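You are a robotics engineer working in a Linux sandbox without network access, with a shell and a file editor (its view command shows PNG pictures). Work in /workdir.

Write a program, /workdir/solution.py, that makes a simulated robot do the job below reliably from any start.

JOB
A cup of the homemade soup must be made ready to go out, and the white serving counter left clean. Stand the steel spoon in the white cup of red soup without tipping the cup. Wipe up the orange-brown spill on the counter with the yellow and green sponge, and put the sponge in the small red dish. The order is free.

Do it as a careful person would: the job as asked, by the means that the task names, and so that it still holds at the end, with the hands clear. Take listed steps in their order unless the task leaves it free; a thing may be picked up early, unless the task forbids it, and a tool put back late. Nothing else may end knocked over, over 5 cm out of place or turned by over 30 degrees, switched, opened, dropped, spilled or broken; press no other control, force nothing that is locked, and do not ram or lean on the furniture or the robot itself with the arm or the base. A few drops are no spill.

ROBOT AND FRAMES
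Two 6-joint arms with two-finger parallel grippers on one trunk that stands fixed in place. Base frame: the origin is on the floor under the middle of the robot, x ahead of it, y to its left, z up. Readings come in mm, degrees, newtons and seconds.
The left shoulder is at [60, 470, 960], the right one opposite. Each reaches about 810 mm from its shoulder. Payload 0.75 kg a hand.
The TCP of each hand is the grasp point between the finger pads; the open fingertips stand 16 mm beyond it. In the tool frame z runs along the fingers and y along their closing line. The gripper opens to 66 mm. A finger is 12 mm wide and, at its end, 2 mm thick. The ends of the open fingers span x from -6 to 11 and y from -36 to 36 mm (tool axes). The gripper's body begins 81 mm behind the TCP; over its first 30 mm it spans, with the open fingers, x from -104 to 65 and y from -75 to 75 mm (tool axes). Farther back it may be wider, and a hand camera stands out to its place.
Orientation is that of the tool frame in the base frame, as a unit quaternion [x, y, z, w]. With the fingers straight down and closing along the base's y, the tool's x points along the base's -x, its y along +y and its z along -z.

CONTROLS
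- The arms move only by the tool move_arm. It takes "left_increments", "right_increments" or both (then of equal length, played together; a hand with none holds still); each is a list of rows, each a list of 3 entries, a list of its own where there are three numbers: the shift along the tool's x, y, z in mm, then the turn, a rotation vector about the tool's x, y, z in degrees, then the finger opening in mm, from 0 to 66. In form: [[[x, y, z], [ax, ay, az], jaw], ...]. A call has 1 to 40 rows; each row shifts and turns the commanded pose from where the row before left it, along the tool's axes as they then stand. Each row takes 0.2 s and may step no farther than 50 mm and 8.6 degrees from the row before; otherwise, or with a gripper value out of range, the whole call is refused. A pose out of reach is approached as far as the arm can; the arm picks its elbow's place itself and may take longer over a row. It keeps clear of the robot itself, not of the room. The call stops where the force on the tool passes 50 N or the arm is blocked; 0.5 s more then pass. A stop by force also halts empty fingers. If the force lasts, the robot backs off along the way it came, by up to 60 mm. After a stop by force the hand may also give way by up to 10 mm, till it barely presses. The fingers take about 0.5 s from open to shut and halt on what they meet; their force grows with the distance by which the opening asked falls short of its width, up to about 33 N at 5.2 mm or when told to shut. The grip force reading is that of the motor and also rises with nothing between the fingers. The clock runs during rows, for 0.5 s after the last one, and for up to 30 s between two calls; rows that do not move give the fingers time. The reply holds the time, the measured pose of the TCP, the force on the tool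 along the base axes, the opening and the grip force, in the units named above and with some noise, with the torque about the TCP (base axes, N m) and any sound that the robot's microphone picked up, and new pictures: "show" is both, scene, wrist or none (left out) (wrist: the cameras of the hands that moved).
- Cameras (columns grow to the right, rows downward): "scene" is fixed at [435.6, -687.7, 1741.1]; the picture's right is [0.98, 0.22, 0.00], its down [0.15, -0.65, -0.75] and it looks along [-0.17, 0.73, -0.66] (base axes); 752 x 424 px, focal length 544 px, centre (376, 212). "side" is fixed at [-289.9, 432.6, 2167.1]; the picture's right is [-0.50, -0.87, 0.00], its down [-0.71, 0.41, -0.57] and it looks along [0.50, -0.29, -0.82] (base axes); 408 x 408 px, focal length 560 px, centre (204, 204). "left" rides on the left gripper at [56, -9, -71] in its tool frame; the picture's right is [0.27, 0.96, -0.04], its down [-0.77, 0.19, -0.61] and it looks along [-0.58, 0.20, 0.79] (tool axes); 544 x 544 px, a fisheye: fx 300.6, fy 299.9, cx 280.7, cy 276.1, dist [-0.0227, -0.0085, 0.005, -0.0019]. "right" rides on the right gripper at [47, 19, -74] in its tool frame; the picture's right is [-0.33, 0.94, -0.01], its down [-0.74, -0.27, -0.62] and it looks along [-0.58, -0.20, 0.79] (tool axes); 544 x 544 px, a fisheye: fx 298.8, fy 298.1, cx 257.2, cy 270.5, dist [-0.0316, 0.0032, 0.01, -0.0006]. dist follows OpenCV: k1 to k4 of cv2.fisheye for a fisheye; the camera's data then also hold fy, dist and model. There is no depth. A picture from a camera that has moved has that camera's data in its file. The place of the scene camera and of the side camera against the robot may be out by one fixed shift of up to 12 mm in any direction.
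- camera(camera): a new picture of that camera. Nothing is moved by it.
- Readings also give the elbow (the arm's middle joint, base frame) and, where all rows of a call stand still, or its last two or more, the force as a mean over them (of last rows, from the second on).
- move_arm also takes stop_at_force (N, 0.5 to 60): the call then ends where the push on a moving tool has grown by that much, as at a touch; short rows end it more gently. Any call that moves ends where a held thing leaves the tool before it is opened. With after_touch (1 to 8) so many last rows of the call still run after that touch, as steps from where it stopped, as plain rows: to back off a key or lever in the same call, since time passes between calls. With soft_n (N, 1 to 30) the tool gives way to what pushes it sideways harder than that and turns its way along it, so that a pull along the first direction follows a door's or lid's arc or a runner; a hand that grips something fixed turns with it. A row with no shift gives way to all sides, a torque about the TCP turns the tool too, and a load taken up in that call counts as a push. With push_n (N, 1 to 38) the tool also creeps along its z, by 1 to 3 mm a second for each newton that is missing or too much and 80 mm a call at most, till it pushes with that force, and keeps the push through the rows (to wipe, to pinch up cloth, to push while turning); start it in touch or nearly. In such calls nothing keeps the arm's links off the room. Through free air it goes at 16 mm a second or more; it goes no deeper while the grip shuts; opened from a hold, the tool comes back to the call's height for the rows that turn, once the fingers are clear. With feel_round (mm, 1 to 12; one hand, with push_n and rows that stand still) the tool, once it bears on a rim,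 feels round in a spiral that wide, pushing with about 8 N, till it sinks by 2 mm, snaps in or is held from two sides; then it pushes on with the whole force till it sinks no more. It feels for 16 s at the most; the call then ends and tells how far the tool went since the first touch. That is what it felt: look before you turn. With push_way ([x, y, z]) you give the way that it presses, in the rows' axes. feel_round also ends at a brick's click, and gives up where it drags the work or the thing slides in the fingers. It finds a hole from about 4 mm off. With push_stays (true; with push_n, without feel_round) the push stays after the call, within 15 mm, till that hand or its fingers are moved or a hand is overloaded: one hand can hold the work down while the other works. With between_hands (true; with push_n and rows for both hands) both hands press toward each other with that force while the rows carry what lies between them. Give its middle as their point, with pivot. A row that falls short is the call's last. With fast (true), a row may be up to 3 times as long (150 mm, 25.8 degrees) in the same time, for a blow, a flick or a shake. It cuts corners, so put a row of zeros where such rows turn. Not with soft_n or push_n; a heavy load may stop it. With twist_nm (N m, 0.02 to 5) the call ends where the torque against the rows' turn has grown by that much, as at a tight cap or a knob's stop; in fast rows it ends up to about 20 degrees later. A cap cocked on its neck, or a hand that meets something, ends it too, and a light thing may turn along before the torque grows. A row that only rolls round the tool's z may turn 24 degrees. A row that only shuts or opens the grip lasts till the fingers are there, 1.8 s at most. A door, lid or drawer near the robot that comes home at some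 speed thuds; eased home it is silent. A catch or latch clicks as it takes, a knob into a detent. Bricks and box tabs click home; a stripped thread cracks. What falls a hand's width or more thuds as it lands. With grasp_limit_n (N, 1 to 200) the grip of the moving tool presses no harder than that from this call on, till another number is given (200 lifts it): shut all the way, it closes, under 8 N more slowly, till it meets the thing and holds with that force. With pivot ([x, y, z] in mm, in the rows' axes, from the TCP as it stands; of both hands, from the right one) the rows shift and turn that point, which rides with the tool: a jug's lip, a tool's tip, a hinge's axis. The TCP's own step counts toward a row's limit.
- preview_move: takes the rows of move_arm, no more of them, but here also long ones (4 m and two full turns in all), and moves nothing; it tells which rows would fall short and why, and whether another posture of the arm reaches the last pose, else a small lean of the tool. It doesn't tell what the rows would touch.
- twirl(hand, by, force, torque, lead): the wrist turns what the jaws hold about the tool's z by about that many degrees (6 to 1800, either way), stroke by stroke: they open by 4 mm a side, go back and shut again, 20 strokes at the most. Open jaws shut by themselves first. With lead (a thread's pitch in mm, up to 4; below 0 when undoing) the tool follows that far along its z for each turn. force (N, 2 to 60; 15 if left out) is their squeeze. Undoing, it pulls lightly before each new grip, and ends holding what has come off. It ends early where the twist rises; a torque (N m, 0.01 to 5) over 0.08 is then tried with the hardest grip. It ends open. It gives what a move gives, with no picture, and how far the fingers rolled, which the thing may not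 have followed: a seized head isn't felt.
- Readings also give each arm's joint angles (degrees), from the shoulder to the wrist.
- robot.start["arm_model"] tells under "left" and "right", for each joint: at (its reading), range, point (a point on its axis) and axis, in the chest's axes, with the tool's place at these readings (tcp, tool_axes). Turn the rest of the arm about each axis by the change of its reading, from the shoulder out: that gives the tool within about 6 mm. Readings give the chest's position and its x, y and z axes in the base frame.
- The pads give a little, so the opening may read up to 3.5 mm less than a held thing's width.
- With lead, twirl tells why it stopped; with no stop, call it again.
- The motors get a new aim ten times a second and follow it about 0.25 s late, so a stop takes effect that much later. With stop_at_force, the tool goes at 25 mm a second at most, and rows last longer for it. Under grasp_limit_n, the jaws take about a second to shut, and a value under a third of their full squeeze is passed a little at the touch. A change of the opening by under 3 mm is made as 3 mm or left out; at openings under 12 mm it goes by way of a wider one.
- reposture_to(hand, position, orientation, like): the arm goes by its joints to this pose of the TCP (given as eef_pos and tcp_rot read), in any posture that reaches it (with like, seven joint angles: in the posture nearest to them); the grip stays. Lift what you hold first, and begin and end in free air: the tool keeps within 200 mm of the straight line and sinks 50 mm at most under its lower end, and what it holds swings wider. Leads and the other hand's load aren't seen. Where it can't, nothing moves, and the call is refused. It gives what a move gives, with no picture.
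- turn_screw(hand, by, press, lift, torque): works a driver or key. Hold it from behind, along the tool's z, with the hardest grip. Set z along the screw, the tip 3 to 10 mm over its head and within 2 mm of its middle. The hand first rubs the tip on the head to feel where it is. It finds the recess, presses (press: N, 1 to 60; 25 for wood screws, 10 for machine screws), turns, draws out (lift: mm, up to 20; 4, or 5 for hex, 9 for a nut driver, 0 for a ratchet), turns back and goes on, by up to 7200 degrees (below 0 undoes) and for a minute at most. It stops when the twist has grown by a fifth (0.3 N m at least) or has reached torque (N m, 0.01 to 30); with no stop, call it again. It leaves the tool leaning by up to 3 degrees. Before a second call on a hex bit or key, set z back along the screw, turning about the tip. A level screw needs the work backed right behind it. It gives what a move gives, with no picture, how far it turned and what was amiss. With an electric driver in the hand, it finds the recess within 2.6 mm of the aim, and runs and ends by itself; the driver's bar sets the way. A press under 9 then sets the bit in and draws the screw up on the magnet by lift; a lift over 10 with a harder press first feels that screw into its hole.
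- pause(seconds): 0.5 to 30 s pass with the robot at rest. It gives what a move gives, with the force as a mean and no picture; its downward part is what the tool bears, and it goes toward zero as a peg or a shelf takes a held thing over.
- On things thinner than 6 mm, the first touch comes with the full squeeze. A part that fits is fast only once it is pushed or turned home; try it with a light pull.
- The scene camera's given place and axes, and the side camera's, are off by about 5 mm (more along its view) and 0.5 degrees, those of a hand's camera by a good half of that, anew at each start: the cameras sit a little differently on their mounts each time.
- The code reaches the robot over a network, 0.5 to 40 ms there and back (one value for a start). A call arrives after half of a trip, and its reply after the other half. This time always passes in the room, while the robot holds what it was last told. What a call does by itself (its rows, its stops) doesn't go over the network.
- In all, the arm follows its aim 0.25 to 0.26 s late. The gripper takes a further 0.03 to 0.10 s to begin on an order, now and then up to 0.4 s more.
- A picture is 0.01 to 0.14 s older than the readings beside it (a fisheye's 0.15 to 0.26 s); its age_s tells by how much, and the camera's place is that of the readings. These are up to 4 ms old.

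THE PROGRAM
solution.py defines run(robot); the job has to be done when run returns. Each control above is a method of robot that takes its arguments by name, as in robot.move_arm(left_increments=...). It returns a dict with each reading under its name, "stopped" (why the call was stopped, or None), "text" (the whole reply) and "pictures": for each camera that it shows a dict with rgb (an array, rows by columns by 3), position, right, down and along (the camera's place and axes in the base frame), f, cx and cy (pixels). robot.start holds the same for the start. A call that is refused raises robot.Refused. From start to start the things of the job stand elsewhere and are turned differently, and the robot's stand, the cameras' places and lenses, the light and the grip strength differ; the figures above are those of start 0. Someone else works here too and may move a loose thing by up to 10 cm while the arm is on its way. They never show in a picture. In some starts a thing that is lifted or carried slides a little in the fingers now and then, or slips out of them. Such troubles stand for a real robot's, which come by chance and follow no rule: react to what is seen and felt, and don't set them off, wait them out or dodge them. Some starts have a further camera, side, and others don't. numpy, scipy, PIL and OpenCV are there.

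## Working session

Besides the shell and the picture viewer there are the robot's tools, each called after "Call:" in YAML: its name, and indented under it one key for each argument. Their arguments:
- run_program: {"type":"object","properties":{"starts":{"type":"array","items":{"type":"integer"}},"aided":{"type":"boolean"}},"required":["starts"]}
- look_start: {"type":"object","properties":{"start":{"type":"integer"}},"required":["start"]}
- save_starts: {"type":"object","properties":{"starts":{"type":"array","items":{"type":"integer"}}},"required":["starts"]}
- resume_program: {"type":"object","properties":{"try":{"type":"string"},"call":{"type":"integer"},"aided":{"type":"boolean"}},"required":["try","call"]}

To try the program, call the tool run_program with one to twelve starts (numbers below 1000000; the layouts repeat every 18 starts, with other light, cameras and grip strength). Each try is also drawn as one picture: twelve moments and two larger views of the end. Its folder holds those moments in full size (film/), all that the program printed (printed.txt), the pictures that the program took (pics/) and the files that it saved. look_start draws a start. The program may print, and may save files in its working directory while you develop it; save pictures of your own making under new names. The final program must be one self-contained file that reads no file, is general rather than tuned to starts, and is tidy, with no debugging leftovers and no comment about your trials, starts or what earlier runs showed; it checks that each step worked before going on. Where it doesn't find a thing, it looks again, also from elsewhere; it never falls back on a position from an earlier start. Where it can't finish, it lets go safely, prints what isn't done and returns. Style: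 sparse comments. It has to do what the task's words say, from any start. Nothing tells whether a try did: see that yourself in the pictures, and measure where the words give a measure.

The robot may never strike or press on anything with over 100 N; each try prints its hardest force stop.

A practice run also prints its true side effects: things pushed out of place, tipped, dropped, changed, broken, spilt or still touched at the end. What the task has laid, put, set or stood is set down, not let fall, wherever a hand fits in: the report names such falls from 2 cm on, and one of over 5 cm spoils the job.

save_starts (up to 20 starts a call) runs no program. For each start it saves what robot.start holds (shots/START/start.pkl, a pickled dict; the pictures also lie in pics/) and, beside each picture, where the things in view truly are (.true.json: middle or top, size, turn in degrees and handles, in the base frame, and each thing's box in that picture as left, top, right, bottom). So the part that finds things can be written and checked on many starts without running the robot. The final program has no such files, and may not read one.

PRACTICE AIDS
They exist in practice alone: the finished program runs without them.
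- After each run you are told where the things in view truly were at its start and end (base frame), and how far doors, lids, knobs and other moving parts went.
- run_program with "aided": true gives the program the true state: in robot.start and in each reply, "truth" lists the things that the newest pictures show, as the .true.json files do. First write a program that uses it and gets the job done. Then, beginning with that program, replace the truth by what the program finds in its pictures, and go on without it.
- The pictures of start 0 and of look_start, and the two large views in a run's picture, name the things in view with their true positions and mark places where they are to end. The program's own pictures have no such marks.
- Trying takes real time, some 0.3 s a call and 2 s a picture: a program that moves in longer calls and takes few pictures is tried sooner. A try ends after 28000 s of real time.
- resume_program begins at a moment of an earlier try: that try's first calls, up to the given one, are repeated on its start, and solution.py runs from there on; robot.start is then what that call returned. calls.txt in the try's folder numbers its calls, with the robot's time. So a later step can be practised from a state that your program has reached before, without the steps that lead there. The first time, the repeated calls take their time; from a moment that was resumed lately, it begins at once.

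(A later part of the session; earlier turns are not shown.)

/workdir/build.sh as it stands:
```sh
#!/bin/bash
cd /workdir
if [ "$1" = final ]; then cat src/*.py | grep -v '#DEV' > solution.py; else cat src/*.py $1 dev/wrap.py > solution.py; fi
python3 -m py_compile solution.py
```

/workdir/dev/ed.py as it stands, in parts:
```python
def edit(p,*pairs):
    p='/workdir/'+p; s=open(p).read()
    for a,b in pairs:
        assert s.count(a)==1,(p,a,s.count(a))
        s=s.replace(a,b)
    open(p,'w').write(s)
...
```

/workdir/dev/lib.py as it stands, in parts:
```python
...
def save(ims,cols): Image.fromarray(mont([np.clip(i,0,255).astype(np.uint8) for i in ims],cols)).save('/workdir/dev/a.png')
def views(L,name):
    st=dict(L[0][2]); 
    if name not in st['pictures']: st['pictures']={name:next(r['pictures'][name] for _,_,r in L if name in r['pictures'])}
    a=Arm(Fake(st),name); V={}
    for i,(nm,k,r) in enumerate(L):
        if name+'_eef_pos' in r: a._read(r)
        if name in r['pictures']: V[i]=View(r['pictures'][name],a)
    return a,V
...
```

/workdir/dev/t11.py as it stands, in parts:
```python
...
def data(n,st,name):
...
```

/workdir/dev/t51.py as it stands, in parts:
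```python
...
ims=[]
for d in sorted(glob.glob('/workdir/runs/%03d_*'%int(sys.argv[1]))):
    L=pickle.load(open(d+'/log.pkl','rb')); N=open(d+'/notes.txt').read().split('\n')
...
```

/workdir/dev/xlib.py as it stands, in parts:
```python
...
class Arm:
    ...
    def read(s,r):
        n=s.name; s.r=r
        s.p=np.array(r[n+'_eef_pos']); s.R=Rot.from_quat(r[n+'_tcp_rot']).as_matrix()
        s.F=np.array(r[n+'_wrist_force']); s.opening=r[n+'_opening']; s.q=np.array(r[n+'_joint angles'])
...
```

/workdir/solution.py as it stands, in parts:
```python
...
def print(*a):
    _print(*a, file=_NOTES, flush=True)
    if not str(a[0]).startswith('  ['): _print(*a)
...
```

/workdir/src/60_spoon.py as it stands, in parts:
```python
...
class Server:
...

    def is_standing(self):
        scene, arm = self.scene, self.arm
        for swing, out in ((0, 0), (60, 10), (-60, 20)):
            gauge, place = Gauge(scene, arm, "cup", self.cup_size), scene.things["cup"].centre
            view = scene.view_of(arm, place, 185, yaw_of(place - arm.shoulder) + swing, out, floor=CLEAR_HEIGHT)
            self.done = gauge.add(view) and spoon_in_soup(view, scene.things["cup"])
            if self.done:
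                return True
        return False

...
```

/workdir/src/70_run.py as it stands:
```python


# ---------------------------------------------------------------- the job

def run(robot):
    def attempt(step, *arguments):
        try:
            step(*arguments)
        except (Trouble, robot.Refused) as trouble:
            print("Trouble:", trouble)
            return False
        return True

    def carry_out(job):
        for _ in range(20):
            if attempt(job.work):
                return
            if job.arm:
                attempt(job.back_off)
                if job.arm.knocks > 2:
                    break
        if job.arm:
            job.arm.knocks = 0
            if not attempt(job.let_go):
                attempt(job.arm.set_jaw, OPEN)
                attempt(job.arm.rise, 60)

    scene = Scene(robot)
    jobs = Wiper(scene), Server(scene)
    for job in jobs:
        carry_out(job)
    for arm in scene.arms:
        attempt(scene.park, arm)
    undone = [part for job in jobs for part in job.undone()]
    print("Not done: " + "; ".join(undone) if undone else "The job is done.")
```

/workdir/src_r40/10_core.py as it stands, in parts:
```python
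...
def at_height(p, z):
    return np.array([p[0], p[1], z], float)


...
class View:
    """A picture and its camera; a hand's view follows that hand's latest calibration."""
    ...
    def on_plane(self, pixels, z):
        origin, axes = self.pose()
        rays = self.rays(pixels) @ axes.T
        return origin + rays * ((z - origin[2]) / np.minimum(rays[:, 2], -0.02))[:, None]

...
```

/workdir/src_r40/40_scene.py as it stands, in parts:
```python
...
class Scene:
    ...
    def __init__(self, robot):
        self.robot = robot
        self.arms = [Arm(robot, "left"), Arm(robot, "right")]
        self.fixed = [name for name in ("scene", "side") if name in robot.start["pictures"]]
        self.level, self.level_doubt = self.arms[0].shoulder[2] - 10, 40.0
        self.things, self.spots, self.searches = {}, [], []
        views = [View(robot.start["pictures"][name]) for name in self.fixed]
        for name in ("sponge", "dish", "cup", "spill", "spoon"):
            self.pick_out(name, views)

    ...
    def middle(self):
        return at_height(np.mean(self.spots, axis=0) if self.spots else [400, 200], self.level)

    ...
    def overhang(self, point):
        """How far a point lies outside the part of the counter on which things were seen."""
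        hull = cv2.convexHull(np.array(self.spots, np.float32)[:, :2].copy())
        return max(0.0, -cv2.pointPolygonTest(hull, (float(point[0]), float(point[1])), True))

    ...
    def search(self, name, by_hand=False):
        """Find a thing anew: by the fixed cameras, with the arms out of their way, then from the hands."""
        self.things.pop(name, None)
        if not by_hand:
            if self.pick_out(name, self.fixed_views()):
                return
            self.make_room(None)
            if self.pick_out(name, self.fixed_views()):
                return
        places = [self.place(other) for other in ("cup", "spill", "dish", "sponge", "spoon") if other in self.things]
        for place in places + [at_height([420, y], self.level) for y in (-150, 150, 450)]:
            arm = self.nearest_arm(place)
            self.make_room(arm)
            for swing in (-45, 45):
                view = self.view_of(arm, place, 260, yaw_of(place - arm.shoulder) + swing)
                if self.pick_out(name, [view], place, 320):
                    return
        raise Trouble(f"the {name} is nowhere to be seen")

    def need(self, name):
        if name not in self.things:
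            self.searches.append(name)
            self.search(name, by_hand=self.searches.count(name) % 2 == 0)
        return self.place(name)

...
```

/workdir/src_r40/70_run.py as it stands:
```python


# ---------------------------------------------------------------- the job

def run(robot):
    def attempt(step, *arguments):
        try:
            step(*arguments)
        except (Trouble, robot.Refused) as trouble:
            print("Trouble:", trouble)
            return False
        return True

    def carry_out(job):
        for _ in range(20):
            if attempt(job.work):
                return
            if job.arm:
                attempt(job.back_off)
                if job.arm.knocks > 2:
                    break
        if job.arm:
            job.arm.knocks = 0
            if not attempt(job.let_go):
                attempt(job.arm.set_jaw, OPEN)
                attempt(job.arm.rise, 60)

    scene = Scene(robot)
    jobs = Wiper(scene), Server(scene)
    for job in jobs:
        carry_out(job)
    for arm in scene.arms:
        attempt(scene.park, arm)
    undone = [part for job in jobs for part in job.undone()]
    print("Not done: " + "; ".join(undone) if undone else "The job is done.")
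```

```bash
cd /workdir && cp -r src src_r43 && cd dev && cat t28.py && python3 t28.py > t28_before.txt; python3 - <<'E'
from ed import *
edit('src/40_scene.py',
('''        views = [View(robot.start["pictures"][name]) for name in self.fixed]
''','''        views = [View(robot.start["pictures"][name]) for name in self.fixed]
        self.focus = views[0].on_plane([views[0].data["cx"], views[0].data["cy"]], self.level)[0]
'''),
("at_height(np.mean(self.spots, axis=0) if self.spots else [400, 200], self.level)","at_height(np.mean(self.spots or [self.focus], axis=0), self.level)"),
("np.array(self.spots, np.float32)","np.array(self.spots or [self.focus], np.float32)"),
("places + [at_height([420, y], self.level) for y in (-150, 150, 450)]:","places + [self.middle()]:"))
edit('src/60_spoon.py',
('''    def is_standing(self):
        scene, arm = self.scene, self.arm
''','''    def is_standing(self):
        scene, arm = self.scene, self.arm
        scene.need("cup")
'''))
edit('src/70_run.py',("except (Trouble, robot.Refused) as trouble:","except (Trouble, robot.Refused, ValueError, cv2.error) as trouble:"))
E
python3 t28.py > t28_after.txt; cat t28_before.txt | cut -c1-150; echo; diff t28_before.txt t28_after.txt | grep '^>' | cut -c1-150
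```

```text
from lib import *
import time
from multiprocessing import Pool
cv2.setNumThreads(1)
def one(s):
    d=load(s); T={**truth(s%18),**truth(s)}; t=time.time()
    for n in ('left','right'):
        if n not in d['pictures']: d['pictures'][n]=load(0)['pictures'][n]
    sc=Scene(Fake(d)); o=[]
    for k,n in (('sponge','sponge'),('dish','red sponge dish'),('cup','soup cup'),('spoon','soup spoon')):
        x=sc.things.get(k); o.append('-' if x is None else '?' if n not in T else '%d'%apart(x.centre,T[n]['centre']))
    sp=sc.things.get('spoon')
    if sp and 'soup spoon' in T: o.append('y%d s%.2f'%(wrap(sp.yaw-T['soup spoon']['yaw']),sp.score))
    o.append('spill' if 'spill' in sc.things else 'NOSPILL')
    t0=time.time()-t
    if 'soup spoon' in T and 'soup cup' in T:
        sc.level=T['soup spoon']['foot_top_z'][0]; sc.things['spoon']=Spoon(np.array(T['soup spoon']['centre']),T['soup spoon']['yaw'],1)
        sc.things['cup']=replace(SOUP,centre=at_height(T['soup cup']['centre'],sc.level+36),size=np.array(SOUP.usual))
        v=Server(sc); o.append('oh%d cup%d'%(sc.overhang(T['soup spoon']['centre']),apart(T['soup spoon']['centre'],T['soup cup']['centre']))); o+=['%.1f %s'%v.best_grasp(a) for a in sc.arms]
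    return '%2d '%s+' '.join(o)+' %.1fs %.1fs'%(t0,time.time()-t-t0)
print('\n'.join(Pool(2).map(one,range(36))))
 0 12 13 8 3 y1 s0.72 spill oh173 cup184 22.5 Grasp(along=10, pitch=-30, roll=-8) 1.7 Grasp(along=-20, pitch=0, roll=0) 6.4s 0.2s
 1 18 20 24 6 y4 s0.65 spill oh145 cup140 8.7 Grasp(along=-20, pitch=20, roll=0) 1.7 Grasp(along=-20, pitch=0, roll=0) 5.4s 0.2s
 2 11 9 6 5 y4 s0.63 spill oh110 cup128 13.5 Grasp(along=-35, pitch=20, roll=0) 1.7 Grasp(along=-20, pitch=0, roll=0) 6.0s 0.2s
 3 22 25 53 37 y0 s0.66 spill oh91 cup118 2.5 Grasp(along=-20, pitch=0, roll=0) 35.3 Grasp(along=10, pitch=-30, roll=24) 5.8s 0.1s
 4 8 ? 1 14 y1 s0.58 spill oh113 cup133 1.7 Grasp(along=-20, pitch=0, roll=0) inf None 6.0s 0.1s
 5 36 38 14 26 y0 s0.73 spill oh49 cup157 8.1 Grasp(along=-20, pitch=10, roll=0) 5.7 Grasp(along=-20, pitch=0, roll=8) 5.6s 0.3s
 6 31 33 11 39 y-1 s0.70 spill oh80 cup158 18.6 Grasp(along=10, pitch=-30, roll=0) 2.3 Grasp(along=-20, pitch=-10, roll=0) 5.5s 0.2s
 7 17 12 25 24 y-1 s0.67 spill oh160 cup159 14.5 Grasp(along=-20, pitch=30, roll=8) 2.3 Grasp(along=-20, pitch=-10, roll=0) 5.5s 0.2s
 8 4 5 19 - spill oh260 cup280 12.3 Grasp(along=-20, pitch=40, roll=0) 2.3 Grasp(along=-20, pitch=-10, roll=0) 5.6s 0.1s
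 9 25 28 40 18 y0 s0.60 spill oh200 cup246 20.2 Grasp(along=-20, pitch=30, roll=0) 9.1 Grasp(along=-20, pitch=0, roll=0) 5.6s 0.4s
10 33 31 31 39 y0 s0.72 spill oh213 cup235 18.1 Grasp(along=10, pitch=-30, roll=0) 4.0 Grasp(along=-20, pitch=0, roll=0) 5.9s 0.3s
11 19 20 4 12 y3 s0.74 spill oh126 cup153 17.5 Grasp(along=10, pitch=-30, roll=0) 1.7 Grasp(along=-20, pitch=0, roll=0) 5.4s 0.1s
12 14 14 4 11 y-3 s0.69 spill oh80 cup134 19.2 Grasp(along=-50, pitch=40, roll=0) 3.3 Grasp(along=-20, pitch=0, roll=0) 5.4s 0.1s
13 4 3 13 12 y0 s0.60 spill oh130 cup170 18.7 Grasp(along=-50, pitch=20, roll=0) 3.2 Grasp(along=-20, pitch=-10, roll=0) 5.8s 0.2s
14 16 15 8 16 y1 s0.56 spill oh143 cup189 inf None 1.7 Grasp(along=-20, pitch=0, roll=0) 5.7s 0.1s
15 24 17 ? 30 y0 s0.62 spill 5.7s 0.0s
16 14 13 31 15 y3 s0.60 spill oh203 cup228 inf None 4.0 Grasp(along=-20, pitch=0, roll=0) 5.5s 0.2s
17 20 23 ? 16 y0 s0.58 spill 5.5s 0.0s
18 5 3 14 6 y1 s0.69 spill oh186 cup184 22.7 Grasp(along=10, pitch=-30, roll=-8) 1.7 Grasp(along=-20, pitch=0, roll=0) 5.7s 0.2s
19 26 32 33 6 y4 s0.57 spill oh149 cup140 8.7 Grasp(along=-20, pitch=20, roll=0) 1.7 Grasp(along=-20, pitch=0, roll=0) 5.9s 0.2s
20 17 11 16 30 y4 s0.67 spill oh101 cup128 13.6 Grasp(along=-35, pitch=20, roll=0) 1.7 Grasp(along=-20, pitch=0, roll=0) 5.9s 0.2s
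21 18 18 46 29 y0 s0.46 spill oh69 cup118 2.5 Grasp(along=-20, pitch=0, roll=0) 35.3 Grasp(along=10, pitch=-30, roll=24) 5.6s 0.1s
22 5 ? 14 9 y-4 s0.55 spill oh117 cup133 1.7 Grasp(along=-20, pitch=0, roll=0) inf None 5.6s 0.1s
23 44 47 20 32 y0 s0.74 spill oh56 cup157 8.1 Grasp(along=-20, pitch=10, roll=0) 5.7 Grasp(along=-20, pitch=0, roll=8) 5.4s 0.3s
24 32 33 17 27 y4 s0.69 spill oh64 cup158 18.6 Grasp(along=10, pitch=-30, roll=0) 2.3 Grasp(along=-20, pitch=-10, roll=0) 5.5s 0.2s
25 32 35 14 18 y-1 s0.76 spill oh155 cup159 14.5 Grasp(along=-20, pitch=30, roll=8) 2.3 Grasp(along=-20, pitch=-10, roll=0) 5.5s 0.3s
26 15 13 37 18 y1 s0.52 spill oh260 cup280 12.3 Grasp(along=-20, pitch=40, roll=0) 2.3 Grasp(along=-20, pitch=-10, roll=0) 5.9s 0.1s
27 32 39 43 10 y5 s0.40 spill oh195 cup246 20.2 Grasp(along=-20, pitch=30, roll=0) 9.1 Grasp(along=-20, pitch=0, roll=0) 5.9s 0.4s
28 40 46 22 18 y0 s0.66 spill oh209 cup235 18.1 Grasp(along=10, pitch=-30, roll=0) 4.0 Grasp(along=-20, pitch=0, roll=0) 5.6s 0.2s
29 18 16 4 11 y3 s0.65 spill oh129 cup153 17.5 Grasp(along=10, pitch=-30, roll=0) 1.7 Grasp(along=-20, pitch=0, roll=0) 5.5s 0.1s
30 23 26 18 7 y2 s0.64 spill oh89 cup134 19.2 Grasp(along=-50, pitch=40, roll=0) 3.2 Grasp(along=-20, pitch=0, roll=0) 5.4s 0.1s
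31 14 15 22 15 y0 s0.65 spill oh141 cup170 18.7 Grasp(along=-50, pitch=20, roll=0) 3.2 Grasp(along=-20, pitch=-10, roll=0) 5.4s 0.2s
32 8 7 9 12 y1 s0.58 spill oh150 cup189 inf None 1.7 Grasp(along=-20, pitch=0, roll=0) 5.1s 0.1s
33 63 74 ? 42 y0 s0.60 spill 5.0s 0.0s
34 15 15 17 4 y3 s0.65 spill oh229 cup228 inf None 4.0 Grasp(along=-20, pitch=0, roll=0) 5.1s 0.2s
35 17 12 ? 20 y0 s0.77 spill 5.3s 0.0s

>  0 12 13 8 3 y1 s0.72 spill oh173 cup184 22.5 Grasp(along=10, pitch=-30, roll=-8) 1.7 Grasp(along=-20, pitch=0, roll=0) 5.8s 0.1s
>  1 18 20 24 6 y4 s0.65 spill oh145 cup140 8.7 Grasp(along=-20, pitch=20, roll=0) 1.7 Grasp(along=-20, pitch=0, roll=0) 5.5s 0.2s
>  2 11 9 6 5 y4 s0.63 spill oh110 cup128 13.5 Grasp(along=-35, pitch=20, roll=0) 1.7 Grasp(along=-20, pitch=0, roll=0) 5.2s 0.2s
>  3 22 25 53 37 y0 s0.66 spill oh91 cup118 2.5 Grasp(along=-20, pitch=0, roll=0) 35.3 Grasp(along=10, pitch=-30, roll=24) 5.6s 0.1s
>  4 8 ? 1 14 y1 s0.58 spill oh113 cup133 1.7 Grasp(along=-20, pitch=0, roll=0) inf None 5.4s 0.1s
>  5 36 38 14 26 y0 s0.73 spill oh49 cup157 8.1 Grasp(along=-20, pitch=10, roll=0) 5.7 Grasp(along=-20, pitch=0, roll=8) 6.0s 0.4s
>  6 30 33 11 39 y-1 s0.70 spill oh80 cup158 18.6 Grasp(along=10, pitch=-30, roll=0) 2.3 Grasp(along=-20, pitch=-10, roll=0) 5.6s 0.3s
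>  7 17 12 25 24 y-1 s0.67 spill oh160 cup159 14.5 Grasp(along=-20, pitch=30, roll=8) 2.3 Grasp(along=-20, pitch=-10, roll=0) 5.3s 0.2s
>  8 4 5 19 - spill oh260 cup280 12.3 Grasp(along=-20, pitch=40, roll=0) 2.3 Grasp(along=-20, pitch=-10, roll=0) 5.5s 0.2s
>  9 25 28 40 18 y0 s0.60 spill oh200 cup246 20.2 Grasp(along=-20, pitch=30, roll=0) 9.1 Grasp(along=-20, pitch=0, roll=0) 5.5s 0.4s
> 10 33 31 31 39 y0 s0.72 spill oh213 cup235 18.1 Grasp(along=10, pitch=-30, roll=0) 4.0 Grasp(along=-20, pitch=0, roll=0) 5.7s 0.2s
> 11 19 20 4 12 y3 s0.74 spill oh126 cup153 17.5 Grasp(along=10, pitch=-30, roll=0) 1.7 Grasp(along=-20, pitch=0, roll=0) 5.5s 0.1s
> 12 14 14 4 11 y-3 s0.69 spill oh80 cup134 19.2 Grasp(along=-50, pitch=40, roll=0) 3.3 Grasp(along=-20, pitch=0, roll=0) 5.3s 0.1s
> 13 4 3 13 12 y0 s0.60 spill oh130 cup170 18.7 Grasp(along=-50, pitch=20, roll=0) 3.2 Grasp(along=-20, pitch=-10, roll=0) 5.4s 0.2s
> 16 14 13 31 15 y3 s0.60 spill oh203 cup228 inf None 4.0 Grasp(along=-20, pitch=0, roll=0) 5.6s 0.2s
> 17 20 23 ? 16 y0 s0.58 spill 5.7s 0.0s
> 18 5 3 14 6 y1 s0.69 spill oh186 cup184 22.7 Grasp(along=10, pitch=-30, roll=-8) 1.7 Grasp(along=-20, pitch=0, roll=0) 5.6s 0.1s
> 19 26 32 33 6 y4 s0.57 spill oh149 cup140 8.7 Grasp(along=-20, pitch=20, roll=0) 1.7 Grasp(along=-20, pitch=0, roll=0) 5.6s 0.2s
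> 20 17 11 16 30 y4 s0.67 spill oh101 cup128 13.6 Grasp(along=-35, pitch=20, roll=0) 1.7 Grasp(along=-20, pitch=0, roll=0) 5.6s 0.2s
> 21 18 18 46 29 y0 s0.46 spill oh69 cup118 2.5 Grasp(along=-20, pitch=0, roll=0) 35.3 Grasp(along=10, pitch=-30, roll=24) 5.8s 0.1s
> 22 6 ? 14 9 y-4 s0.55 spill oh117 cup133 1.7 Grasp(along=-20, pitch=0, roll=0) inf None 5.7s 0.1s
> 23 44 47 20 36 y0 s0.74 spill oh56 cup157 8.1 Grasp(along=-20, pitch=10, roll=0) 5.7 Grasp(along=-20, pitch=0, roll=8) 5.5s 0.3s
> 24 32 33 17 27 y4 s0.69 spill oh64 cup158 18.6 Grasp(along=10, pitch=-30, roll=0) 2.3 Grasp(along=-20, pitch=-10, roll=0) 5.3s 0.2s
> 25 32 35 14 19 y-1 s0.74 spill oh153 cup159 14.5 Grasp(along=-20, pitch=30, roll=8) 2.3 Grasp(along=-20, pitch=-10, roll=0) 5.6s 0.2s
> 26 15 13 37 17 y1 s0.52 spill oh260 cup280 12.3 Grasp(along=-20, pitch=40, roll=0) 2.3 Grasp(along=-20, pitch=-10, roll=0) 5.7s 0.1s
> 27 33 39 43 9 y5 s0.40 spill oh195 cup246 20.2 Grasp(along=-20, pitch=30, roll=0) 9.1 Grasp(along=-20, pitch=0, roll=0) 5.9s 0.4s
> 28 40 46 22 18 y0 s0.66 spill oh209 cup235 18.1 Grasp(along=10, pitch=-30, roll=0) 4.0 Grasp(along=-20, pitch=0, roll=0) 5.5s 0.2s
> 30 22 26 18 7 y2 s0.64 spill oh89 cup134 19.2 Grasp(along=-50, pitch=40, roll=0) 3.2 Grasp(along=-20, pitch=0, roll=0) 5.5s 0.1s
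> 31 14 15 22 15 y0 s0.65 spill oh141 cup170 18.7 Grasp(along=-50, pitch=20, roll=0) 3.2 Grasp(along=-20, pitch=-10, roll=0) 5.3s 0.2s
> 33 63 74 ? 42 y0 s0.60 spill 5.2s 0.0s
> 34 15 15 17 4 y3 s0.65 spill oh229 cup228 inf None 4.0 Grasp(along=-20, pitch=0, roll=0) 5.2s 0.2s
> 35 17 12 ? 20 y0 s0.77 spill 5.4s 0.0s
```

```bash
cd /workdir && ./build.sh final && wc -l solution.py && grep -n "note(\|truly\|DEV\|truth\|open(\|pickle" solution.py; awk 'length>120' solution.py; python3 - <<'E'
import ast,re,collections
s=open('/workdir/solution.py').read(); t=ast.parse(s)
c=collections.Counter(re.findall(r'[A-Za-z_]\w*',s))
for n in ast.walk(t):
    if isinstance(n,(ast.FunctionDef,ast.ClassDef)) and c[n.name]<2: print('unused def',n.name)
    if isinstance(n,ast.Name) and isinstance(n.ctx,ast.Store) and c[n.id]<2: print('unused name',n.id)
    if isinstance(n,ast.Attribute) and isinstance(n.ctx,ast.Store) and c[n.attr]<2: print('unused attr',n.attr)
    if isinstance(n,ast.FunctionDef):
        loads={x.id for x in ast.walk(n) if isinstance(x,ast.Name) and isinstance(x.ctx,ast.Load)}
        for a in [a.arg for a in n.args.args]+[x.id for x in ast.walk(n) if isinstance(x,ast.Name) and isinstance(x.ctx,ast.Store)]:
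            if a not in loads and a not in('_','self'): print(n.name,'unused',a)
E
grep -n "#" solution.py; python3 -c "import solution"
```

```text
1708 solution.py
unused def run
16:TIP = 16.0          # fingertips beyond the TCP
17:PAD_X = 2.5         # middle of the fingertips along the tool's x
26:# ---------------------------------------------------------------- geometry
140:# ---------------------------------------------------------------- arms
142:# Corners of the gripper's body and of its camera, in tool axes.
145:# How far each joint's aim must lead, either way, before friction lets it follow.
247:            # Yielding foam gives this stop too, so it is checked elsewhere whether a thing is still held.
337:# ---------------------------------------------------------------- measuring with a hand camera
499:# ---------------------------------------------------------------- finding things
511:    yaw: float          # from the handle toward the bowl
535:        if soup:    # it tints the cup's wall, and differs from that only by the purity of its red
723:# ---------------------------------------------------------------- the workplace
726:CLEAR_HEIGHT = 175.0    # over all that stands on the counter
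937:# ---------------------------------------------------------------- the sponge
939:GRIP_DEPTH = 23.0       # fingertips below the sponge's top
949:        self.sole = self.slant = None       # the held sponge's underside and its turn, against the tool
1056:            for along, height in ((27, 19), (0, 22), (-20, 30)):    # the far finger tips it back
1228:# ---------------------------------------------------------------- the spoon
1231:SPOON_SLOPE = 51.0      # a little steeper than it comes to rest in the cup
1233:OVER_CUP = 90.0         # from the pose for letting go up to where the bowl clears the rim
1234:CARRY_HEIGHT = 120.0    # clears the cup even where the arm trails below its aim
1235:STAND_BACK = 35.0       # toward the handle's end, which brings that into the picture
1242:    along: float        # the pinch, from the spoon's middle toward its bowl
1264:    droop: float        # of the bowl, from the tool's -x toward its z
1265:    depth: float = 7.0  # the pinch on the tool's z
1481:            if height < p[2] - 18:      # the handle juts out over the counter's edge
1637:        upward = UP - R[:, 1] * R[2, 1]     # off the rim, with neither finger lifting the handle
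1676:# ---------------------------------------------------------------- the job
```

Call:
run_program:
  starts: [100,101,102,103,104,105,106,107,108,109,111,112]

```text
start 100: the program ran to its end; ended at 239 s after 181 calls; force stops 0; side effects: none; picture: runs/044_start100/film.png
truly, at the start (base frame, mm): soup spoon middle [329.0, -134.0, 938.0], turned 95.0 degrees; soup cup top [496.0, 32.0, 935.0], turned -73.0 degrees; sponge middle [350.0, 233.0, 945.0]; sponge dish top [409.0, 362.0, 933.0], turned 153.0 degrees; red sponge dish middle [409.0, 362.0, 936.0], turned 153.0 degrees; soup cup middle [496.0, 32.0, 962.0], turned -73.0 degrees; mug middle [482.0, 704.0, 985.0], turned -32.0 degrees
truly, at the end (base frame, mm): soup spoon middle [535.0, 22.0, 993.0], turned 169.0 degrees; soup cup top [496.0, 32.0, 935.0], turned -73.0 degrees; sponge middle [409.0, 361.0, 949.0]; sponge dish top [409.0, 362.0, 933.0], turned 153.0 degrees; red sponge dish middle [409.0, 362.0, 936.0], turned 153.0 degrees; mug middle [482.0, 704.0, 985.0], turned -32.0 degrees; cup rack middle [517.0, 779.0, 990.0], turned -92.0 degrees; mug middle [565.0, 760.0, 985.0], turned -92.0 degrees; mug middle [487.0, 858.0, 985.0], turned 28.0 degrees
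The job is done.

start 101: the program ran to its end; ended at 234 s after 171 calls; force stops 0; side effects: none; picture: runs/044_start101/film.png
truly, at the start (base frame, mm): soup spoon middle [354.0, -124.0, 956.0], turned 92.0 degrees; soup cup top [507.0, -123.0, 953.0], turned 17.0 degrees; sponge middle [341.0, 242.0, 963.0]; sponge dish top [459.0, 378.0, 951.0], turned 31.0 degrees; red sponge dish middle [459.0, 378.0, 954.0], turned 31.0 degrees; soup cup middle [507.0, -123.0, 981.0], turned 17.0 degrees
truly, at the end (base frame, mm): soup spoon middle [549.0, -122.0, 1012.0], turned -179.0 degrees; soup cup top [507.0, -123.0, 953.0], turned 17.0 degrees; sponge middle [458.0, 382.0, 967.0]; sponge dish top [459.0, 378.0, 951.0], turned 31.0 degrees; red sponge dish middle [459.0, 378.0, 954.0], turned 31.0 degrees; mug middle [427.0, 756.0, 1004.0], turned -27.0 degrees; cup rack middle [457.0, 836.0, 1010.0], turned -87.0 degrees; mug middle [508.0, 820.0, 1004.0], turned -87.0 degrees; soup cup middle [507.0, -123.0, 981.0], turned 17.0 degrees
The job is done.

start 102: the program ran to its end; ended at 340 s after 285 calls; force stops 0; side effects: none; picture: runs/044_start102/film.png
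truly, at the start (base frame, mm): soup spoon middle [455.0, -117.0, 984.0], turned -77.0 degrees; sponge middle [425.0, 260.0, 991.0]; sponge dish top [551.0, 281.0, 978.0], turned 101.0 degrees; red sponge dish middle [551.0, 281.0, 981.0], turned 101.0 degrees; soup cup middle [569.0, -188.0, 1009.0], turned -128.0 degrees
truly, at the end (base frame, mm): soup spoon middle [586.0, -149.0, 1041.0], turned -114.0 degrees; sponge middle [546.0, 278.0, 995.0]; sponge dish top [551.0, 281.0, 978.0], turned 101.0 degrees; red sponge dish middle [551.0, 281.0, 981.0], turned 101.0 degrees; mug middle [561.0, 757.0, 1033.0], turned 14.0 degrees; soup cup middle [569.0, -188.0, 1009.0], turned -128.0 degrees
Trouble: the spoon is not under the hand
Trouble: the spoon has slipped out
Trouble: the spoon has slipped out
The job is done.

start 103: the program ran to its end; ended at 340 s after 231 calls; force stops 0; side effects: none; picture: runs/044_start103/film.png
truly, at the start (base frame, mm): soup spoon middle [392.0, -75.0, 972.0], turned -95.0 degrees; soup cup top [562.0, -87.0, 969.0], turned -85.0 degrees; sponge middle [393.0, 236.0, 979.0]; sponge dish top [436.0, 431.0, 967.0], turned 177.0 degrees; red sponge dish middle [436.0, 431.0, 970.0], turned 177.0 degrees
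truly, at the end (base frame, mm): soup spoon middle [603.0, -76.0, 1029.0], turned -164.0 degrees; soup cup top [562.0, -87.0, 969.0], turned -85.0 degrees; sponge middle [431.0, 429.0, 983.0]; sponge dish top [436.0, 432.0, 967.0], turned 177.0 degrees; red sponge dish middle [436.0, 432.0, 970.0], turned 177.0 degrees; mug middle [447.0, 762.0, 1021.0], turned -40.0 degrees
Trouble: the spoon has slipped out
The job is done.

start 104: the program ran to its end; ended at 227 s after 173 calls; force stops 0; side effects: none; picture: runs/044_start104/film.png
truly, at the start (base frame, mm): soup spoon middle [388.0, -157.0, 952.0], turned 114.0 degrees; soup cup top [577.0, -154.0, 949.0], turned 145.0 degrees; sponge middle [373.0, 177.0, 959.0]; sponge dish top [496.0, 254.0, 947.0], turned -60.0 degrees; red sponge dish middle [496.0, 254.0, 950.0], turned -60.0 degrees; soup cup middle [577.0, -154.0, 977.0], turned 145.0 degrees
truly, at the end (base frame, mm): soup spoon middle [615.0, -172.0, 1008.0], turned 154.0 degrees; soup cup top [578.0, -154.0, 949.0], turned 145.0 degrees; sponge middle [497.0, 252.0, 963.0]; sponge dish top [495.0, 255.0, 947.0], turned -60.0 degrees; mug middle [500.0, 679.0, 1000.0], turned -31.0 degrees; red sponge dish middle [495.0, 255.0, 950.0], turned -60.0 degrees; cup rack middle [535.0, 757.0, 1006.0], turned -91.0 degrees; mug middle [585.0, 738.0, 1000.0], turned -91.0 degrees; mug middle [502.0, 837.0, 1000.0], turned 29.0 degrees
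The job is done.

start 105: the program ran to its end; ended at 286 s after 186 calls; force stops 0; side effects: none; picture: runs/044_start105/film.png
truly, at the start (base frame, mm): soup spoon middle [381.0, 18.0, 932.0], turned -85.0 degrees; sponge middle [510.0, 331.0, 939.0]; sponge dish top [459.0, 528.0, 927.0], turned -69.0 degrees; red sponge dish middle [459.0, 528.0, 930.0], turned -69.0 degrees; far fridge door middle [11.0, -785.0, 1088.0], turned to 0.0 degrees (shut 0.0, open 110.0)
truly, at the end (base frame, mm): soup spoon middle [553.0, 32.0, 987.0], turned -152.0 degrees; sponge middle [461.0, 526.0, 943.0]; sponge dish top [460.0, 530.0, 927.0], turned -69.0 degrees; red sponge dish middle [460.0, 530.0, 930.0], turned -69.0 degrees; mug middle [462.0, 836.0, 980.0], turned -26.0 degrees; far fridge door middle [11.0, -785.0, 1088.0], turned to 0.0 degrees (shut 0.0, open 110.0)
truly, parts that move: far fridge door turns from 0 (shut) to 110 (open) degrees: 0 at the start, 0 to 0 on the way, 0 at the end
The job is done.

start 106: the program ran to its end; ended at 251 s after 178 calls; force stops 0; side effects: none; picture: runs/044_start106/film.png
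truly, at the start (base frame, mm): soup spoon middle [398.0, -213.0, 975.0], turned 162.0 degrees; sponge middle [330.0, 189.0, 982.0]; sponge dish top [352.0, 396.0, 970.0], turned -144.0 degrees; red sponge dish middle [352.0, 396.0, 973.0], turned -144.0 degrees; soup cup middle [577.0, -71.0, 1000.0], turned 35.0 degrees
truly, at the end (base frame, mm): soup spoon middle [573.0, -29.0, 1032.0], turned -85.0 degrees; sponge middle [353.0, 390.0, 986.0]; sponge dish top [352.0, 395.0, 970.0], turned -144.0 degrees; red sponge dish middle [352.0, 395.0, 973.0], turned -144.0 degrees; mug middle [431.0, 732.0, 1024.0], turned -27.0 degrees; cup rack middle [461.0, 815.0, 1030.0], turned -87.0 degrees; mug middle [513.0, 799.0, 1024.0], turned -87.0 degrees
Trouble: the spoon is not where it was seen
The job is done.

start 107: the program ran to its end; ended at 241 s after 191 calls; force stops 0; side effects: none; picture: runs/044_start107/film.png
truly, at the start (base frame, mm): soup spoon middle [357.0, -101.0, 943.0], turned 105.0 degrees; sponge middle [352.0, 250.0, 950.0]; sponge dish top [373.0, 430.0, 938.0], turned 17.0 degrees; red sponge dish middle [373.0, 430.0, 941.0], turned 17.0 degrees
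truly, at the end (base frame, mm): soup spoon middle [570.0, -78.0, 997.0], turned -170.0 degrees; soup cup top [529.0, -84.0, 940.0], turned 58.0 degrees; sponge middle [372.0, 426.0, 954.0]; sponge dish top [374.0, 431.0, 938.0], turned 17.0 degrees; red sponge dish middle [374.0, 431.0, 941.0], turned 17.0 degrees; mug middle [434.0, 742.0, 990.0], turned -27.0 degrees; cup rack middle [462.0, 820.0, 996.0], turned -87.0 degrees; mug middle [512.0, 806.0, 990.0], turned -87.0 degrees
Trouble: the spoon is not under the hand
The job is done.

start 108: the program ran to its end; ended at 227 s after 172 calls; force stops 0; side effects: none; picture: runs/044_start108/film.png
truly, at the start (base frame, mm): soup spoon middle [335.0, -139.0, 959.0], turned 79.0 degrees; sponge middle [348.0, 212.0, 966.0]; sponge dish top [378.0, 403.0, 954.0], turned -54.0 degrees; red sponge dish middle [378.0, 403.0, 957.0], turned -54.0 degrees; soup cup middle [502.0, -61.0, 984.0], turned 32.0 degrees
truly, at the end (base frame, mm): soup spoon middle [542.0, -76.0, 1015.0], turned 161.0 degrees; sponge middle [372.0, 401.0, 970.0]; sponge dish top [378.0, 403.0, 954.0], turned -54.0 degrees; red sponge dish middle [378.0, 403.0, 957.0], turned -54.0 degrees; mug middle [478.0, 711.0, 1008.0], turned -31.0 degrees; cup rack middle [514.0, 789.0, 1013.0], turned -91.0 degrees
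The job is done.

start 109: the program ran to its end; ended at 223 s after 167 calls; force stops 0; side effects: none; picture: runs/044_start109/film.png
truly, at the start (base frame, mm): soup spoon middle [305.0, -89.0, 988.0], turned -89.0 degrees; soup cup top [438.0, -44.0, 985.0], turned -125.0 degrees; sponge middle [320.0, 225.0, 996.0]; sponge dish top [328.0, 361.0, 983.0], turned 94.0 degrees; red sponge dish middle [328.0, 361.0, 986.0], turned 94.0 degrees; soup cup middle [438.0, -44.0, 1014.0], turned -125.0 degrees
truly, at the end (base frame, mm): soup spoon middle [481.0, -44.0, 1046.0], turned -179.0 degrees; soup cup top [438.0, -44.0, 985.0], turned -125.0 degrees; sponge middle [318.0, 357.0, 1000.0]; sponge dish top [328.0, 361.0, 983.0], turned 94.0 degrees; red sponge dish middle [328.0, 361.0, 986.0], turned 94.0 degrees; mug middle [423.0, 744.0, 1038.0], turned -29.0 degrees; cup rack middle [456.0, 826.0, 1044.0], turned -89.0 degrees
The job is done.

start 111: the program ran to its end; ended at 224 s after 172 calls; force stops 0; side effects: none; picture: runs/044_start111/film.png
truly, at the start (base frame, mm): soup spoon middle [374.0, 129.0, 991.0], turned -90.0 degrees; soup cup top [464.0, 52.0, 987.0], turned -90.0 degrees; sponge middle [358.0, 482.0, 998.0]; sponge dish top [501.0, 578.0, 985.0], turned -81.0 degrees; red sponge dish middle [501.0, 578.0, 988.0], turned -81.0 degrees; far fridge door middle [-51.0, -704.0, 1153.0], turned to 0.0 degrees (shut 0.0, open 110.0); soup cup middle [464.0, 52.0, 1016.0], turned -90.0 degrees
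truly, at the end (base frame, mm): soup spoon middle [508.0, 52.0, 1049.0], turned 176.0 degrees; soup cup top [464.0, 52.0, 987.0], turned -90.0 degrees; sponge middle [492.0, 574.0, 1002.0]; sponge dish top [500.0, 578.0, 985.0], turned -81.0 degrees; red sponge dish middle [500.0, 578.0, 988.0], turned -81.0 degrees; far fridge door middle [-51.0, -704.0, 1153.0], turned to 0.0 degrees (shut 0.0, open 110.0)
truly, parts that move: far fridge door turns from 0 (shut) to 110 (open) degrees: 0 at the start, 0 to 0 on the way, 0 at the end
The job is done.

start 112: the program ran to its end; ended at 212 s after 160 calls; force stops 0; side effects: none; picture: runs/044_start112/film.png
truly, at the start (base frame, mm): soup spoon middle [361.0, 464.0, 961.0], turned -56.0 degrees; soup cup top [448.0, 565.0, 958.0], turned -79.0 degrees; sponge middle [197.0, 706.0, 968.0]; sponge dish top [139.0, 837.0, 956.0], turned 116.0 degrees; soup cup middle [448.0, 565.0, 986.0], turned -79.0 degrees; far fridge door middle [642.0, -428.0, 1119.0], turned to 0.0 degrees (shut 0.0, open 110.0); near fridge door middle [229.0, -862.0, 1119.0], turned to 0.0 degrees (shut 0.0, open 110.0)
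truly, at the end (base frame, mm): soup spoon middle [459.0, 524.0, 1017.0], turned 105.0 degrees; soup cup top [448.0, 565.0, 958.0], turned -79.0 degrees; sponge middle [136.0, 831.0, 972.0]; sponge dish top [139.0, 837.0, 956.0], turned 116.0 degrees; soup cup middle [448.0, 565.0, 986.0], turned -79.0 degrees; far fridge door middle [642.0, -428.0, 1119.0], turned to 0.0 degrees (shut 0.0, open 110.0); near fridge door middle [229.0, -862.0, 1119.0], turned to 0.0 degrees (shut 0.0, open 110.0)
truly, parts that move: far fridge door turns from 0 (shut) to 110 (open) degrees: 0 at the start, 0 to 0 on the way, 0 at the end; near fridge door turns from 0 (shut) to 110 (open) degrees: 0 at the start, 0 to 0 on the way, 0 at the end
The job is done.
```

```bash
cd /workdir && cp solution.py solution_r44.py; ls runs/044_start102 runs/044_start102/film; ls runs/044_start102/pics | head -70 | tr '\n' ' '; head -5 runs/044_start102/calls.txt | cut -c1-200
```

```text
runs/044_start102:
calls.txt
film
film.png
pics
printed.txt
solution.py

runs/044_start102/film:
00_0s.png
01_25s.png
02_42s.png
03_67s.png
04_90s.png
05_106s.png
06_132s.png
07_158s.png
08_199s.png
09_246s.png
10_290s.png
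11_340s.png
000_left.json 000_left.png 000_right.json 000_right.png 000_scene.json 000_scene.png 000_side.json 000_side.png 004_left.json 004_left.png 007_left.json 007_left.png 011_left.json 011_left.png 014_left.json 014_left.png 018_left.json 018_left.png 021_left.json 021_left.png 025_left.json 025_left.png 028_left.json 028_left.png 048_left.json 048_left.png 081_left.json 081_left.png 084_left.json 084_left.png 109_left.json 109_left.png 114_left.json 114_left.png 117_left.json 117_left.png 122_right.json 122_right.png 126_right.json 126_right.png 129_right.json 129_right.png 133_right.json 133_right.png 136_right.json 136_right.png 139_right.json 139_right.png 144_right.json 144_right.png 147_right.json 147_right.png 151_right.json 151_right.png 157_right.json 157_right.png 160_right.json 160_right.png 164_right.json 164_right.png 167_right.json 167_right.png 172_right.json 172_right.png 177_right.json 177_right.png 199_right.json 199_right.png 207_right.json 207_right.png 1 7.9 s move_arm
2 8.6 s move_arm
3 8.7 s camera
4 10.5 s move_arm
5 11.2 s move_arm
```

View /workdir/runs/044_start102/film.png

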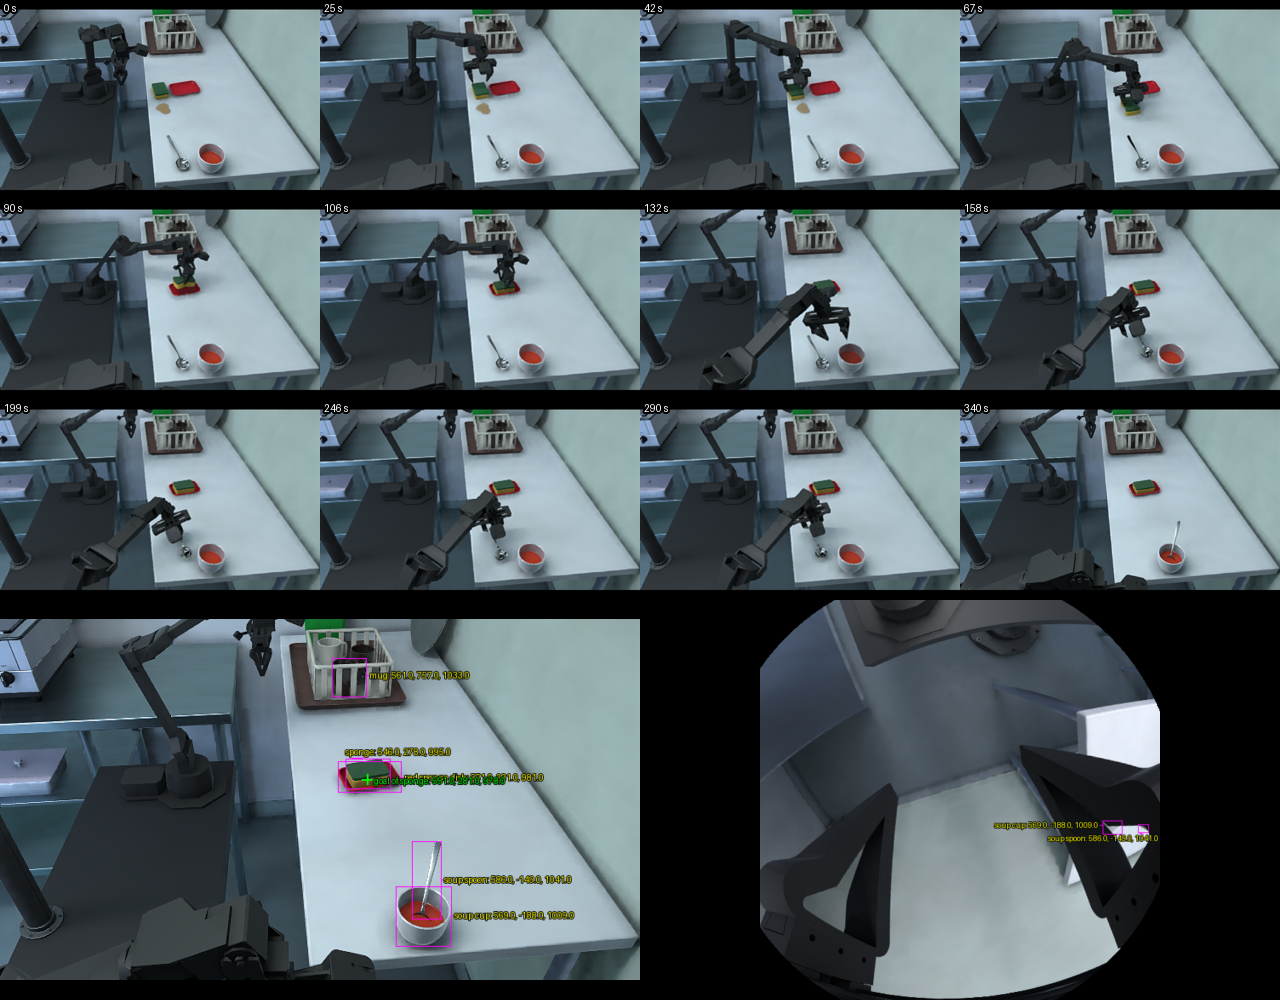

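```bash
cd /workdir/dev && cat > ends.py <<'E'
from lib import *
ims=[]
for d in sorted(glob.glob('/workdir/runs/%03d_*'%int(sys.argv[1]))):
    im=np.array(Image.open(sorted(glob.glob(d+'/film/*.png'))[-1]).convert('RGB')); im=cv2.resize(im,(640,361),interpolation=cv2.INTER_AREA); cv2.putText(im,d.split('start')[-1],(3,22),0,.8,(255,255,0),2); ims.append(im)
save(ims,3)
E
python3 ends.py 44
```

```text
(no output)
```

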